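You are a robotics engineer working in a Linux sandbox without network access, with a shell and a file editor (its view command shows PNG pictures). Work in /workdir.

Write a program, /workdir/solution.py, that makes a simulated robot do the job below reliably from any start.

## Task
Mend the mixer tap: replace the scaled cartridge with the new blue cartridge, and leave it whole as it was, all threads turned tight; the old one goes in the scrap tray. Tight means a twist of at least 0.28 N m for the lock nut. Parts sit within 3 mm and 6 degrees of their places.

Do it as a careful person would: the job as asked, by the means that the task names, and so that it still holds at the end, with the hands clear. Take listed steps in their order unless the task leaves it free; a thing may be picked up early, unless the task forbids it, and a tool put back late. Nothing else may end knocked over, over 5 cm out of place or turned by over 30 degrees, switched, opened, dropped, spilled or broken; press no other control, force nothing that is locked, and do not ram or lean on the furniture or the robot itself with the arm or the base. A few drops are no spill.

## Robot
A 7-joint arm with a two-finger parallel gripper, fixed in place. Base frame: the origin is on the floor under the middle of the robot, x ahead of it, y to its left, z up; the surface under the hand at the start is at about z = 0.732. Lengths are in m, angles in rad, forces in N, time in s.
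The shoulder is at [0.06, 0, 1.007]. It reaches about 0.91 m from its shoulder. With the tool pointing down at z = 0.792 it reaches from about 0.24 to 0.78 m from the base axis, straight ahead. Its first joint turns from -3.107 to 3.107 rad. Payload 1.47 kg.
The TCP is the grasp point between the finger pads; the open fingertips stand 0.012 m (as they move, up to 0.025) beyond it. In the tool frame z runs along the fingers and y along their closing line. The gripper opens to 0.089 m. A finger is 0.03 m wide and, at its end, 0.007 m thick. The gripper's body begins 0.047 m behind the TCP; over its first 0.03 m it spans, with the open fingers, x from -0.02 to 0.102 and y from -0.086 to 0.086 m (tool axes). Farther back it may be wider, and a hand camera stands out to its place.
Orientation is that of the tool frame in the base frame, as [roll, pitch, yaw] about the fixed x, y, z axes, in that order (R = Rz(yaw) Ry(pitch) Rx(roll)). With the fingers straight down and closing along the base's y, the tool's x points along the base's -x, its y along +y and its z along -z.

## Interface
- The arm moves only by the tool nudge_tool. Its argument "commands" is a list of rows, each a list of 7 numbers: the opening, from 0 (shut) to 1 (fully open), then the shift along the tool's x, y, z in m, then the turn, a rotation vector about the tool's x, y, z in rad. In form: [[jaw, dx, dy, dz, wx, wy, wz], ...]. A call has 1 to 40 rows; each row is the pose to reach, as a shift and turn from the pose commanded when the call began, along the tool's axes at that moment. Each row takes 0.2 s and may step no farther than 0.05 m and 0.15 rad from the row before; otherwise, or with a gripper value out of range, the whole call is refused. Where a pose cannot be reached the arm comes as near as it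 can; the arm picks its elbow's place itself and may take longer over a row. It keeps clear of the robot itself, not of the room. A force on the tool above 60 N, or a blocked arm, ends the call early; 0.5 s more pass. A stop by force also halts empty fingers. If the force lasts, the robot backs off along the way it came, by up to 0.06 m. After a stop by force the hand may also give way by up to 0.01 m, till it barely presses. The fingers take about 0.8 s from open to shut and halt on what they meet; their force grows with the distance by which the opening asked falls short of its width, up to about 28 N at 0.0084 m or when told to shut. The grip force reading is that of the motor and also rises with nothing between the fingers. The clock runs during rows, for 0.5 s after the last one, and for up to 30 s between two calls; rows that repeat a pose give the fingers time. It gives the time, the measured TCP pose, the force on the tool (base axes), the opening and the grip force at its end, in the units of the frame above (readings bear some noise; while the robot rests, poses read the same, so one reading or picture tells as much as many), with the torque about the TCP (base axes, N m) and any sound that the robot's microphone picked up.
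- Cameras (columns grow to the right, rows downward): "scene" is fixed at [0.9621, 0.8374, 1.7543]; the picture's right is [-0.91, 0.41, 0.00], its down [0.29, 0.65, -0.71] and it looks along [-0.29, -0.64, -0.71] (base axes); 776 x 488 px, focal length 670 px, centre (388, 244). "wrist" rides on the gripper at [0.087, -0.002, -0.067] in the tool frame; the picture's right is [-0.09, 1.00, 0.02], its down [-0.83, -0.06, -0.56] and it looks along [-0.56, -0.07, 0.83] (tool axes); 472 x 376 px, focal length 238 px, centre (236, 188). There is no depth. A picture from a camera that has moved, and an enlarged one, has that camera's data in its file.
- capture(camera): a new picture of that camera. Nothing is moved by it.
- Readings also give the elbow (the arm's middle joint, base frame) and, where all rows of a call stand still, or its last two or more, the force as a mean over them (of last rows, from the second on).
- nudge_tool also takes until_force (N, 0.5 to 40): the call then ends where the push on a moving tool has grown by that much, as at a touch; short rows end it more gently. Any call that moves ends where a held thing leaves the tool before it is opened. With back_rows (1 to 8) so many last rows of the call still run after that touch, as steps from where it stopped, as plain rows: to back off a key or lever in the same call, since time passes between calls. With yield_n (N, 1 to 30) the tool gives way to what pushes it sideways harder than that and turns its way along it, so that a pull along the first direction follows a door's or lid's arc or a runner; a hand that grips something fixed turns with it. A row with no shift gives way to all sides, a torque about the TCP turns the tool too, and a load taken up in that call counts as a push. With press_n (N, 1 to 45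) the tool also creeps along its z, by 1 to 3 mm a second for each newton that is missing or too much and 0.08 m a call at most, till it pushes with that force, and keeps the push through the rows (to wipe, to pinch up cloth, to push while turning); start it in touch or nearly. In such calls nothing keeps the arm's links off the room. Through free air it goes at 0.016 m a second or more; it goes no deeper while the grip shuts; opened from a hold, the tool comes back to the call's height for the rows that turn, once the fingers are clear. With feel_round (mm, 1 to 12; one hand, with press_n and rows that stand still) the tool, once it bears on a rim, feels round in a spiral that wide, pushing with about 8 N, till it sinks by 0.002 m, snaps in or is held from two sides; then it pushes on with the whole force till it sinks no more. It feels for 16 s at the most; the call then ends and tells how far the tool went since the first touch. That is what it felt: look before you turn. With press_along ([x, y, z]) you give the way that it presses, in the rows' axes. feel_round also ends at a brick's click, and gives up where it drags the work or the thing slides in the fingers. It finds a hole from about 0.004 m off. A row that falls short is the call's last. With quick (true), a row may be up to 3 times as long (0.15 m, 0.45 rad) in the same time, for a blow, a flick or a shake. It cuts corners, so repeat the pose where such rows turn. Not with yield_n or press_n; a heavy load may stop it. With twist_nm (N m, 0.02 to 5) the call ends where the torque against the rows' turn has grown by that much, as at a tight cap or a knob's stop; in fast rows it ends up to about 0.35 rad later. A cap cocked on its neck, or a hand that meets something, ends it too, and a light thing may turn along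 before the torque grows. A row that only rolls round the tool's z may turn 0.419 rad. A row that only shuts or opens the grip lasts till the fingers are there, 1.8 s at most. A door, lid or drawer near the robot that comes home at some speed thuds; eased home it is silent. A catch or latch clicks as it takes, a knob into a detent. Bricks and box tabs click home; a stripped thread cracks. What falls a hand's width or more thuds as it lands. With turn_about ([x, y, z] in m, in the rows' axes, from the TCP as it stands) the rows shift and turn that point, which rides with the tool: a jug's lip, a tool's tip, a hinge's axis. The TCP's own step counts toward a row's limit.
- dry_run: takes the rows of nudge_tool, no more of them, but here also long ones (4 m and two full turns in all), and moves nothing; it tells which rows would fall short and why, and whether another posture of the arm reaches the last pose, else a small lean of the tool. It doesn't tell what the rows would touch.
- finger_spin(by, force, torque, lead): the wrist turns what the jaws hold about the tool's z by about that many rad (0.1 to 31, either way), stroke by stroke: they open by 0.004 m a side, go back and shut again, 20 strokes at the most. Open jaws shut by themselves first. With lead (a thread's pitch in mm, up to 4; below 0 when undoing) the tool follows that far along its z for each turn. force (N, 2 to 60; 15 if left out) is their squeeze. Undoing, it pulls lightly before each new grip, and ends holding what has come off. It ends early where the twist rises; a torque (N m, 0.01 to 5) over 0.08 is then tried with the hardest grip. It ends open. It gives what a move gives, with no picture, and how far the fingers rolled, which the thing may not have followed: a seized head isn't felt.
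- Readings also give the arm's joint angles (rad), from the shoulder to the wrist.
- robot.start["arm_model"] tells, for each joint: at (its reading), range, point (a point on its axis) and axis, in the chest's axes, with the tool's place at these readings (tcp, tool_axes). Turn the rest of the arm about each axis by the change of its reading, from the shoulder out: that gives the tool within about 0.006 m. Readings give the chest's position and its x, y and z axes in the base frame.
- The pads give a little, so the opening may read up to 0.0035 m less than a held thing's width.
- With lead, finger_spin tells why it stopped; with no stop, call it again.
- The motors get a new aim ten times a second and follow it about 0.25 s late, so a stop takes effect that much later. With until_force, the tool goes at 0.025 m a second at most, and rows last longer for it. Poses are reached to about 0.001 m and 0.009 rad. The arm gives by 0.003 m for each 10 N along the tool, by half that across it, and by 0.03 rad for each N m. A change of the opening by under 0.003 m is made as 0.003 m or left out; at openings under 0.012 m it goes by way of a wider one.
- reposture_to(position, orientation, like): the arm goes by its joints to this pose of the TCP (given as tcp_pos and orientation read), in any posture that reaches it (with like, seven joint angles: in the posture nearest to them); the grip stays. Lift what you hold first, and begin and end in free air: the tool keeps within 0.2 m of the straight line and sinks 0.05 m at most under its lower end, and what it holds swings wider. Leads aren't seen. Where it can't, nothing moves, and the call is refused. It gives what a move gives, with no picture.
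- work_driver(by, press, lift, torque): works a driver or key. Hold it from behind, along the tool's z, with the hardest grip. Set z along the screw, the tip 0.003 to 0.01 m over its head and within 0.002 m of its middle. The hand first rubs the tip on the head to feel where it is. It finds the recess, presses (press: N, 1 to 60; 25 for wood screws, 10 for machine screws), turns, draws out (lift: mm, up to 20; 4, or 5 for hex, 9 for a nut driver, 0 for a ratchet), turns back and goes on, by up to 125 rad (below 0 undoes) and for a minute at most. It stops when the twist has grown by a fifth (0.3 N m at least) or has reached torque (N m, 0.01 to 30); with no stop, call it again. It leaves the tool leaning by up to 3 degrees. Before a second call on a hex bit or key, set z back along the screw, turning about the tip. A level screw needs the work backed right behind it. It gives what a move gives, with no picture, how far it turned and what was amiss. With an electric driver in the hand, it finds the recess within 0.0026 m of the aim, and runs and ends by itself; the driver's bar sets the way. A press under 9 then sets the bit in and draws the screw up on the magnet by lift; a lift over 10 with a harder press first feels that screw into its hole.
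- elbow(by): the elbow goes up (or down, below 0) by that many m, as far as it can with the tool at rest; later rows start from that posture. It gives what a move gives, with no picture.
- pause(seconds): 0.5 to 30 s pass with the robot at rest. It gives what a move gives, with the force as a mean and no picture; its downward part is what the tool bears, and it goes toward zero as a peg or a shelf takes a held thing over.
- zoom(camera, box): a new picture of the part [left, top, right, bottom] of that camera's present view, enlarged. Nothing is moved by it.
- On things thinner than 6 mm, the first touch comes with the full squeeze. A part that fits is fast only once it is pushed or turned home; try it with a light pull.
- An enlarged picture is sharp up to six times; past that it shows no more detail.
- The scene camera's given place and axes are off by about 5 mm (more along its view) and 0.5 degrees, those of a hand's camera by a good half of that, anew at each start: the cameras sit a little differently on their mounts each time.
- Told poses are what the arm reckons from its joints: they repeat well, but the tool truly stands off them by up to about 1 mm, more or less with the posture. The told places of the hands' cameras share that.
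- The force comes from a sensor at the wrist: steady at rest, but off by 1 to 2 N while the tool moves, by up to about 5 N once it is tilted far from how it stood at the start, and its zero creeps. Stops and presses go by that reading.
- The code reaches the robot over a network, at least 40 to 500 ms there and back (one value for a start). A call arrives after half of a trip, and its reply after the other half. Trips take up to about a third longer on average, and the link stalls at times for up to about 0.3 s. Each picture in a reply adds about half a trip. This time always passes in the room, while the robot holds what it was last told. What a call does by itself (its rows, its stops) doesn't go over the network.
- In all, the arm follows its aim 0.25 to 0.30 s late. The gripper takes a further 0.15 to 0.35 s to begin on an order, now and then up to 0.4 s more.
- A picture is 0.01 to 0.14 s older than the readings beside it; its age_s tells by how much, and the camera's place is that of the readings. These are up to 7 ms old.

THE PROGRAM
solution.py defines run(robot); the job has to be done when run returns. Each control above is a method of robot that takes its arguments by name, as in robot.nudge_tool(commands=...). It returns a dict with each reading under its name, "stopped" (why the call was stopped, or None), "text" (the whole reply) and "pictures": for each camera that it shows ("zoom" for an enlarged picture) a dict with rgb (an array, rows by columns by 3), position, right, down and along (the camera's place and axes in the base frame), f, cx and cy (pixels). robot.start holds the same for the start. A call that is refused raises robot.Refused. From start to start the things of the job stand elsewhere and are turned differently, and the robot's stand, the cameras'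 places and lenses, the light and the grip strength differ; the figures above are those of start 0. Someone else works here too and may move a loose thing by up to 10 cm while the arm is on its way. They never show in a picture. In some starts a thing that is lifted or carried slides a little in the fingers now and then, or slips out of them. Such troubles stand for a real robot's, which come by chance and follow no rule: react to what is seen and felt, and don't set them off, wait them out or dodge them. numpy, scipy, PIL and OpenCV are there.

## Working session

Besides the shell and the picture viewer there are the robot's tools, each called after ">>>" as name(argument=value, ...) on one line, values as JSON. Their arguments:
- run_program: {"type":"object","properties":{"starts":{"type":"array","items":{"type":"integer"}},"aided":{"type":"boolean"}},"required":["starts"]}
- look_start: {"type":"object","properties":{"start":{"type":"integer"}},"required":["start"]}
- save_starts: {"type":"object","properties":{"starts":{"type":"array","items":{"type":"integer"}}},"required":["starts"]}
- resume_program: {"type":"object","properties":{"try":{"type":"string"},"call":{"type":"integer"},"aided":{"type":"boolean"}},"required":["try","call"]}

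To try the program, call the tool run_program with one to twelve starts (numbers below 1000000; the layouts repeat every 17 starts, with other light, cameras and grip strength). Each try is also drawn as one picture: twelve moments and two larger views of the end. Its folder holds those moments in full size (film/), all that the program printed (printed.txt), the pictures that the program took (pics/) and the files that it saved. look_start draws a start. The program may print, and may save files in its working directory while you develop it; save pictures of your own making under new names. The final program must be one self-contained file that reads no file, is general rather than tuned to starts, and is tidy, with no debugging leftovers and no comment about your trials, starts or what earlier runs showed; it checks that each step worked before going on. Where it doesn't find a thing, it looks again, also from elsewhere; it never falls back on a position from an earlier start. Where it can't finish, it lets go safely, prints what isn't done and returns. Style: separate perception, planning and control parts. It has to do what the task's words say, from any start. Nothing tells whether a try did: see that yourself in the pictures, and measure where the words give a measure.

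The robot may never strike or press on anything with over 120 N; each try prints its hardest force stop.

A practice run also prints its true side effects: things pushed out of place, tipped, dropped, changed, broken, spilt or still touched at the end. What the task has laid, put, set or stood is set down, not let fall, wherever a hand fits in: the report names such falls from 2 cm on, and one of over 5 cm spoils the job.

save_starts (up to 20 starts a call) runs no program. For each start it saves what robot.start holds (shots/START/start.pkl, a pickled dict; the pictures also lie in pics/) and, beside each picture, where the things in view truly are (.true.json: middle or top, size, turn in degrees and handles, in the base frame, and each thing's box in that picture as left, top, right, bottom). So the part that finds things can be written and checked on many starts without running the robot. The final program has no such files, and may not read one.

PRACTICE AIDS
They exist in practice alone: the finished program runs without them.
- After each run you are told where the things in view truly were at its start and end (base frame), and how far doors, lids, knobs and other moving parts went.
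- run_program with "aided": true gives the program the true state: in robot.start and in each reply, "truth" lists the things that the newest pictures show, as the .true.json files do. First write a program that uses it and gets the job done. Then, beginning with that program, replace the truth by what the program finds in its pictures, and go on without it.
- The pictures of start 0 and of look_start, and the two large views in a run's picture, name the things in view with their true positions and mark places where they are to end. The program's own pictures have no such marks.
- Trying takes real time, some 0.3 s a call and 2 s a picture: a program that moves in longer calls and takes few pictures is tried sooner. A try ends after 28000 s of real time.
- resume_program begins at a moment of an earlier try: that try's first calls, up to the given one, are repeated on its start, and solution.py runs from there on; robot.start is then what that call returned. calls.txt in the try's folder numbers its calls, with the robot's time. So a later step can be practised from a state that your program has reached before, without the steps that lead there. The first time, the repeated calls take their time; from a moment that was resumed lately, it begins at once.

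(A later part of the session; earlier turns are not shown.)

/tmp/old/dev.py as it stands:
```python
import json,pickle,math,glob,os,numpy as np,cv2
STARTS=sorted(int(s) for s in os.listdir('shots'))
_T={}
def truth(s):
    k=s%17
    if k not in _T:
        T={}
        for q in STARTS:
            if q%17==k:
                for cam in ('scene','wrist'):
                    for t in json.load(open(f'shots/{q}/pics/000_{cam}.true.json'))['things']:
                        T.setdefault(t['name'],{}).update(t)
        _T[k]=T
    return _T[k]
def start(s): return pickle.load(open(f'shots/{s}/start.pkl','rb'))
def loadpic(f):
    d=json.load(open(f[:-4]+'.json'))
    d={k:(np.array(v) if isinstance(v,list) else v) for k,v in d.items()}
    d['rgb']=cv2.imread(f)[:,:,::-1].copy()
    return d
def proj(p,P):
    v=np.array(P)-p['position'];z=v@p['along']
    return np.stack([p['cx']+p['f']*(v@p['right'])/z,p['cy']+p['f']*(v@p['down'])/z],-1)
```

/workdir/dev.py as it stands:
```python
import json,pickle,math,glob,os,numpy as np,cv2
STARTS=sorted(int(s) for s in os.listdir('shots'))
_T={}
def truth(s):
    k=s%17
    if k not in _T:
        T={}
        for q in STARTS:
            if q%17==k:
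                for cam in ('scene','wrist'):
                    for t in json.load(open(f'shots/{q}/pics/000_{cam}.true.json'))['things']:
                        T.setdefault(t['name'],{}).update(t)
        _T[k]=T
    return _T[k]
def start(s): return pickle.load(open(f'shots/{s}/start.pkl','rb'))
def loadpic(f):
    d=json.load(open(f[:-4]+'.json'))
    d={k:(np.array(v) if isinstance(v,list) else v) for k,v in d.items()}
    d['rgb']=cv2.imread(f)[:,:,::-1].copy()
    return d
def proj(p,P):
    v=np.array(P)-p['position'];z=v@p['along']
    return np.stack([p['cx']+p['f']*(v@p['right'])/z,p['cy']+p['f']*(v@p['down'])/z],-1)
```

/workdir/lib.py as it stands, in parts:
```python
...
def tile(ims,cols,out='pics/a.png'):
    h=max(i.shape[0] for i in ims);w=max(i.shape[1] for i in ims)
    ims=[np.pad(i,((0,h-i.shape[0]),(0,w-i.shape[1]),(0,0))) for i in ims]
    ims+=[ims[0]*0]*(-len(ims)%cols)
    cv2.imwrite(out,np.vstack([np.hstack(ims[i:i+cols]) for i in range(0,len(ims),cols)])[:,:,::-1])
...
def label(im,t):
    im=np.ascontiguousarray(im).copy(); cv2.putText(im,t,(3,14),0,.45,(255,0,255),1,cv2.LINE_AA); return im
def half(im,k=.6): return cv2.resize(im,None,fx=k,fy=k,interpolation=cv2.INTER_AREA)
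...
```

>>> run_program(starts=[500,501,502,503,504,505,506,507,509,510,511,513])

```text
start 500: the program ran to its end; ended at 882 s after 515 calls; force stops 0; side effects: none; picture: runs/080_start500/film.png
truly, at the start (base frame, m): blue cartridge middle [0.044, 0.658, 0.79], turned -124.0 degrees; cover dome middle [0.34, 0.57, 0.874], turned -128.0 degrees; tap lever middle [0.314, 0.591, 0.899], turned -128.0 degrees; scrap tray top [0.441, 0.428, 0.752], turned 29.0 degrees; mixer tap leaflet middle [0.164, 0.379, 0.871], turned 146.0 degrees
truly, at the end (base frame, m): cover dome middle [0.342, 0.572, 0.874], turned -129.0 degrees; tap lever middle [0.315, 0.592, 0.899], turned -128.0 degrees; scaled cartridge middle [0.441, 0.427, 0.793], turned 138.0 degrees; scrap tray top [0.441, 0.428, 0.752], turned 29.0 degrees; scrap tray middle [0.441, 0.428, 0.759], turned 29.0 degrees; mixer tap leaflet middle [0.164, 0.379, 0.871], turned 146.0 degrees; mixer tap middle [0.317, 0.591, 0.806], turned -128.0 degrees; green work board middle [0.317, 0.613, 0.744], turned 147.0 degrees
The tap is mended.

start 501: the program ran to its end; ended at 771 s after 494 calls; force stops 0; side effects: none; picture: runs/080_start501/film.png
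truly, at the start (base frame, m): blue cartridge middle [0.442, 0.524, 0.788], turned 47.0 degrees; cover dome middle [0.521, 0.357, 0.871], turned -134.0 degrees; tap lever middle [0.497, 0.38, 0.896], turned -134.0 degrees; scrap tray top [0.619, 0.142, 0.751], turned -33.0 degrees; mixer tap leaflet middle [0.281, 0.274, 0.869], turned 123.0 degrees
truly, at the end (base frame, m): cover dome middle [0.525, 0.359, 0.871], turned -128.0 degrees; tap lever middle [0.501, 0.381, 0.896], turned -133.0 degrees; scaled cartridge middle [0.619, 0.142, 0.791], turned 111.0 degrees; scrap tray top [0.619, 0.142, 0.751], turned -33.0 degrees; scrap tray middle [0.619, 0.142, 0.758], turned -33.0 degrees; mixer tap middle [0.502, 0.38, 0.804], turned -132.0 degrees; mixer tap leaflet middle [0.281, 0.274, 0.869], turned 123.0 degrees; green work board middle [0.542, 0.382, 0.742], turned 123.0 degrees
The tap is mended.

start 502: the program ran to its end; ended at 786 s after 521 calls; force stops 0; side effects: none; picture: runs/080_start502/film.png
truly, at the start (base frame, m): blue cartridge middle [0.237, 0.704, 0.782], turned 172.0 degrees; cover dome middle [0.424, 0.499, 0.864], turned -148.0 degrees; tap lever middle [0.406, 0.527, 0.889], turned -148.0 degrees; scrap tray top [0.527, 0.37, 0.746], turned 100.0 degrees; mixer tap leaflet middle [0.243, 0.327, 0.865], turned 139.0 degrees; mixer tap middle [0.407, 0.525, 0.798], turned -148.0 degrees; scrap tray middle [0.527, 0.37, 0.752], turned 100.0 degrees; green work board middle [0.41, 0.546, 0.737], turned 137.0 degrees
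truly, at the end (base frame, m): cover dome middle [0.423, 0.5, 0.864], turned -148.0 degrees; tap lever middle [0.405, 0.528, 0.889], turned -147.0 degrees; scaled cartridge middle [0.526, 0.37, 0.786], turned 128.0 degrees; scrap tray top [0.527, 0.37, 0.746], turned 100.0 degrees; scrap tray middle [0.527, 0.37, 0.752], turned 100.0 degrees; mixer tap leaflet middle [0.243, 0.327, 0.865], turned 139.0 degrees; mixer tap middle [0.406, 0.526, 0.798], turned -148.0 degrees; green work board middle [0.409, 0.547, 0.737], turned 137.0 degrees
Trying again: the fingers did not get round the dome.
The tap is mended.

start 503: the program ran to its end; ended at 788 s after 518 calls; force stops 0; side effects: none; picture: runs/080_start503/film.png
truly, at the start (base frame, m): blue cartridge middle [0.342, 0.667, 0.778], turned 169.0 degrees; cover dome middle [0.456, 0.48, 0.863], turned -153.0 degrees; tap lever middle [0.44, 0.51, 0.888], turned -153.0 degrees; scrap tray top [0.542, 0.291, 0.741], turned -32.0 degrees; mixer tap leaflet middle [0.229, 0.354, 0.86], turned 124.0 degrees; mixer tap middle [0.442, 0.508, 0.795], turned -153.0 degrees; green work board middle [0.457, 0.509, 0.732], turned 126.0 degrees; scrap tray middle [0.542, 0.291, 0.748], turned -32.0 degrees
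truly, at the end (base frame, m): cover dome middle [0.459, 0.483, 0.863], turned -153.0 degrees; tap lever middle [0.443, 0.513, 0.888], turned -151.0 degrees; scaled cartridge middle [0.542, 0.291, 0.782], turned 126.0 degrees; scrap tray top [0.542, 0.292, 0.741], turned -32.0 degrees; scrap tray middle [0.542, 0.292, 0.748], turned -32.0 degrees; mixer tap leaflet middle [0.229, 0.354, 0.86], turned 124.0 degrees; mixer tap middle [0.445, 0.512, 0.795], turned -153.0 degrees; green work board middle [0.458, 0.51, 0.732], turned 126.0 degrees
The tap is mended.

start 504: the program ran to its end; ended at 1066 s after 545 calls; force stops 0; side effects: none; picture: runs/080_start504/film.png
truly, at the start (base frame, m): blue cartridge middle [0.655, 0.139, 0.778], turned 59.0 degrees; cover dome middle [0.609, -0.033, 0.86], turned -174.0 degrees; tap lever middle [0.606, 0.0, 0.884], turned -174.0 degrees; scrap tray top [0.593, -0.213, 0.743], turned -27.0 degrees; mixer tap leaflet middle [0.376, -0.067, 0.861], turned 86.0 degrees; face cloth middle [0.496, -0.558, 0.747], its own corners [[0.438, -0.559, 0.731], [0.464, -0.457, 0.747], [0.518, -0.437, 0.757], [0.438, -0.674, 0.732]], 29% lying open
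truly, at the end (base frame, m): cover dome middle [0.61, -0.034, 0.86], turned -174.0 degrees; tap lever middle [0.607, -0.002, 0.884], turned -174.0 degrees; scaled cartridge middle [0.594, -0.213, 0.782], turned 69.0 degrees; scrap tray top [0.594, -0.213, 0.743], turned -27.0 degrees; mixer tap leaflet middle [0.376, -0.067, 0.861], turned 86.0 degrees; scrap tray middle [0.594, -0.213, 0.75], turned -27.0 degrees; mixer tap middle [0.607, -0.004, 0.794], turned -174.0 degrees; green work board middle [0.647, -0.018, 0.734], turned 89.0 degrees
The tap is mended.

start 505: the program ran to its end; ended at 790 s after 568 calls; force stops 0; side effects: none; picture: runs/080_start505/film.png
truly, at the start (base frame, m): blue cartridge middle [0.046, 0.688, 0.791], turned 46.0 degrees; cover dome middle [0.274, 0.573, 0.878], turned -121.0 degrees; tap lever middle [0.244, 0.591, 0.904], turned -121.0 degrees; scrap tray top [0.459, 0.425, 0.753], turned 70.0 degrees; mixer tap leaflet middle [0.13, 0.394, 0.872], turned 145.0 degrees; scrap tray middle [0.459, 0.425, 0.76], turned 70.0 degrees
truly, at the end (base frame, m): cover dome middle [0.274, 0.574, 0.878], turned -121.0 degrees; tap lever middle [0.244, 0.592, 0.904], turned -121.0 degrees; scaled cartridge middle [0.459, 0.424, 0.795], turned 137.0 degrees; scrap tray top [0.459, 0.425, 0.753], turned 70.0 degrees; scrap tray middle [0.459, 0.425, 0.76], turned 70.0 degrees; mixer tap leaflet middle [0.13, 0.394, 0.872], turned 145.0 degrees; mixer tap middle [0.246, 0.591, 0.808], turned -121.0 degrees; green work board middle [0.288, 0.604, 0.744], turned 147.0 degrees; face cloth middle [0.665, 0.189, 0.757], its own corners [[0.636, 0.14, 0.742], [0.562, 0.216, 0.758], [0.575, 0.273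, 0.768], [0.733, 0.078, 0.742]], 29% lying open
The tap is mended.

start 506: the program ran to its end; ended at 825 s after 481 calls; force stops 0; side effects: none; picture: runs/080_start506/film.png
truly, at the start (base frame, m): blue cartridge middle [0.145, 0.644, 0.771], turned -44.0 degrees; cover dome middle [0.44, 0.545, 0.857], turned -137.0 degrees; tap lever middle [0.416, 0.57, 0.883], turned -137.0 degrees; scrap tray top [0.575, 0.423, 0.733], turned -99.0 degrees; mixer tap leaflet middle [0.328, 0.328, 0.853], turned 145.0 degrees; mixer tap middle [0.418, 0.568, 0.788], turned -137.0 degrees; scrap tray middle [0.575, 0.423, 0.74], turned -99.0 degrees
truly, at the end (base frame, m): cover dome middle [0.44, 0.545, 0.857], turned -136.0 degrees; tap lever middle [0.416, 0.57, 0.883], turned -136.0 degrees; scaled cartridge middle [0.576, 0.422, 0.775], turned 129.0 degrees; scrap tray top [0.575, 0.423, 0.733], turned -99.0 degrees; mixer tap leaflet middle [0.328, 0.328, 0.853], turned 145.0 degrees; scrap tray middle [0.575, 0.423, 0.74], turned -99.0 degrees; mixer tap middle [0.418, 0.569, 0.788], turned -137.0 degrees; green work board middle [0.434, 0.597, 0.725], turned 145.0 degrees
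The tap is mended.

start 507: the program ran to its end; ended at 857 s after 503 calls; force stops 0; side effects: none; picture: runs/080_start507/film.png
truly, at the start (base frame, m): blue cartridge middle [0.223, 0.634, 0.779], turned -7.0 degrees; cover dome middle [0.431, 0.461, 0.868], turned -121.0 degrees; tap lever middle [0.4, 0.479, 0.895], turned -121.0 degrees; scrap tray top [0.539, 0.305, 0.74], turned -34.0 degrees; mixer tap leaflet middle [0.245, 0.308, 0.859], turned 136.0 degrees
truly, at the end (base frame, m): cover dome middle [0.431, 0.462, 0.868], turned -124.0 degrees; tap lever middle [0.4, 0.48, 0.895], turned -120.0 degrees; scaled cartridge middle [0.539, 0.304, 0.783], turned 131.0 degrees; scrap tray top [0.539, 0.306, 0.74], turned -34.0 degrees; scrap tray middle [0.539, 0.306, 0.747], turned -34.0 degrees; mixer tap leaflet middle [0.245, 0.308, 0.859], turned 136.0 degrees; mixer tap middle [0.403, 0.479, 0.797], turned -121.0 degrees; green work board middle [0.432, 0.507, 0.731], turned 139.0 degrees
The tap is mended.

start 509: the program ran to its end; ended at 859 s after 494 calls; force stops 0; side effects: none; picture: runs/080_start509/film.png
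truly, at the start (base frame, m): blue cartridge middle [0.366, 0.657, 0.776], turned -77.0 degrees; cover dome middle [0.469, 0.497, 0.854], turned -139.0 degrees; tap lever middle [0.448, 0.521, 0.877], turned -139.0 degrees; scrap tray top [0.581, 0.294, 0.741], turned 27.0 degrees; mixer tap leaflet middle [0.313, 0.331, 0.86], turned 132.0 degrees; mixer tap middle [0.45, 0.519, 0.791], turned -139.0 degrees; green work board middle [0.495, 0.527, 0.732], turned 129.0 degrees
truly, at the end (base frame, m): cover dome middle [0.469, 0.497, 0.854], turned -139.0 degrees; tap lever middle [0.449, 0.521, 0.877], turned -140.0 degrees; scaled cartridge middle [0.579, 0.295, 0.78], turned 120.0 degrees; scrap tray top [0.58, 0.294, 0.741], turned 27.0 degrees; mixer tap leaflet middle [0.313, 0.331, 0.86], turned 132.0 degrees; scrap tray middle [0.58, 0.294, 0.748], turned 27.0 degrees; mixer tap middle [0.45, 0.52, 0.791], turned -139.0 degrees; green work board middle [0.495, 0.527, 0.732], turned 129.0 degrees
The tap is mended.

start 510: the program ran to its end; ended at 808 s after 522 calls; force stops 0; side effects: none; picture: runs/080_start510/film.png
truly, at the start (base frame, m): blue cartridge middle [0.641, 0.292, 0.785], turned -80.0 degrees; cover dome middle [0.646, 0.092, 0.873], turned -165.0 degrees; tap lever middle [0.637, 0.126, 0.899], turned -165.0 degrees; scrap tray top [0.588, -0.082, 0.746], turned 64.0 degrees; mixer tap leaflet middle [0.377, 0.151, 0.865], turned 91.0 degrees; mixer tap middle [0.638, 0.124, 0.802], turned -165.0 degrees; green work board middle [0.647, 0.132, 0.737], turned 89.0 degrees
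truly, at the end (base frame, m): cover dome middle [0.648, 0.093, 0.873], turned -165.0 degrees; tap lever middle [0.639, 0.127, 0.899], turned -165.0 degrees; scaled cartridge middle [0.588, -0.082, 0.788], turned 81.0 degrees; scrap tray top [0.589, -0.082, 0.746], turned 64.0 degrees; scrap tray middle [0.589, -0.082, 0.752], turned 64.0 degrees; mixer tap leaflet middle [0.377, 0.151, 0.865], turned 91.0 degrees; mixer tap middle [0.639, 0.125, 0.802], turned -165.0 degrees; green work board middle [0.648, 0.133, 0.737], turned 89.0 degrees
The tap is mended.

start 511: the program ran to its end; ended at 1092 s after 575 calls; force stops 0; side effects: none; picture: runs/080_start511/film.png
truly, at the start (base frame, m): blue cartridge middle [0.234, 0.689, 0.78], turned -26.0 degrees; cover dome middle [0.372, 0.545, 0.861], turned -129.0 degrees; tap lever middle [0.346, 0.565, 0.885], turned -129.0 degrees; scrap tray top [0.476, 0.398, 0.745], turned 138.0 degrees; mixer tap leaflet middle [0.219, 0.372, 0.863], turned 143.0 degrees
truly, at the end (base frame, m): cover dome middle [0.379, 0.549, 0.861], turned -131.0 degrees; tap lever middle [0.353, 0.568, 0.885], turned -127.0 degrees; scaled cartridge middle [0.478, 0.399, 0.784], turned 136.0 degrees; scrap tray top [0.477, 0.399, 0.745], turned 138.0 degrees; mixer tap leaflet middle [0.219, 0.372, 0.863], turned 143.0 degrees; scrap tray middle [0.477, 0.399, 0.752], turned 138.0 degrees; mixer tap middle [0.355, 0.567, 0.796], turned -126.0 degrees; green work board middle [0.359, 0.593, 0.736], turned 143.0 degrees
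The tap is mended.

start 513: the program ran to its end; ended at 862 s after 587 calls; force stops 0; side effects: none; picture: runs/080_start513/film.png
truly, at the start (base frame, m): blue cartridge middle [0.601, 0.42, 0.78], turned 77.0 degrees; cover dome middle [0.592, 0.123, 0.868], turned 175.0 degrees; tap lever middle [0.595, 0.158, 0.894], turned 175.0 degrees; scrap tray top [0.625, -0.054, 0.741], turned -34.0 degrees; mixer tap leaflet middle [0.366, 0.104, 0.86], turned 102.0 degrees
truly, at the end (base frame, m): cover dome middle [0.591, 0.122, 0.868], turned 167.0 degrees; tap lever middle [0.595, 0.157, 0.894], turned 174.0 degrees; scaled cartridge middle [0.624, -0.054, 0.784], turned 85.0 degrees; scrap tray top [0.625, -0.054, 0.741], turned -34.0 degrees; scrap tray middle [0.625, -0.054, 0.748], turned -34.0 degrees; mixer tap leaflet middle [0.366, 0.104, 0.86], turned 102.0 degrees; mixer tap middle [0.594, 0.155, 0.797], turned 174.0 degrees; green work board middle [0.628, 0.166, 0.732], turned 103.0 degrees
The tap is mended.
```

```bash
cd /workdir && cmp solution.py final_080.py && cmp solution.py runs/080_start513/solution.py && echo same; cat runs/080_*/printed.txt | sort | uniq -c; python3 - <<'E'
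from lib import *
import glob
ims=[label(half(cv2.imread(f)[600:1000,640:1280,::-1],.62),f[9:17]) for f in sorted(glob.glob('runs/080_*/film.png'))]
tile(ims,4)
E
```

```text
same
     12 The tap is mended.
      1 Trying again: the fingers did not get round the dome.
```

View /workdir/pics/a.png

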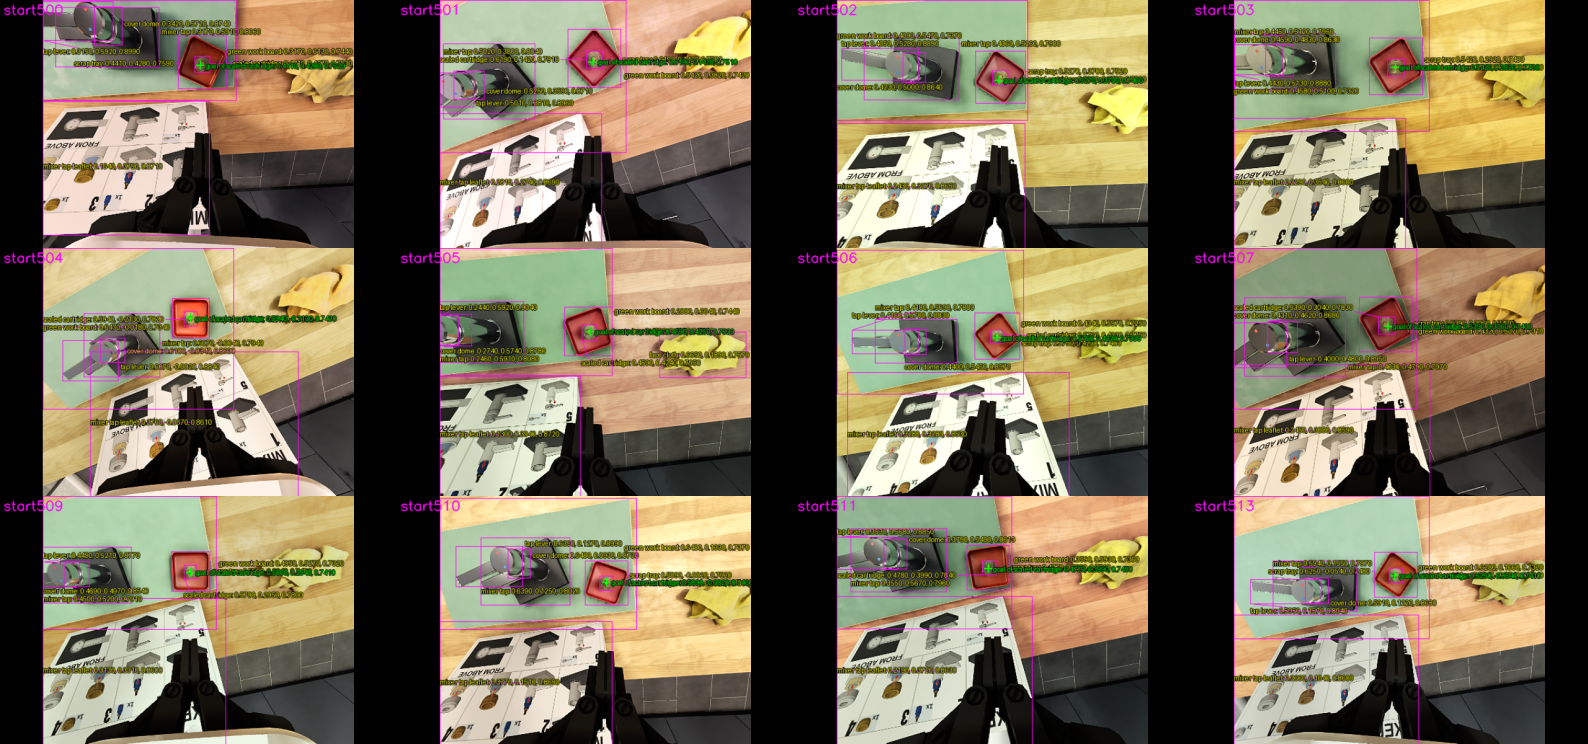

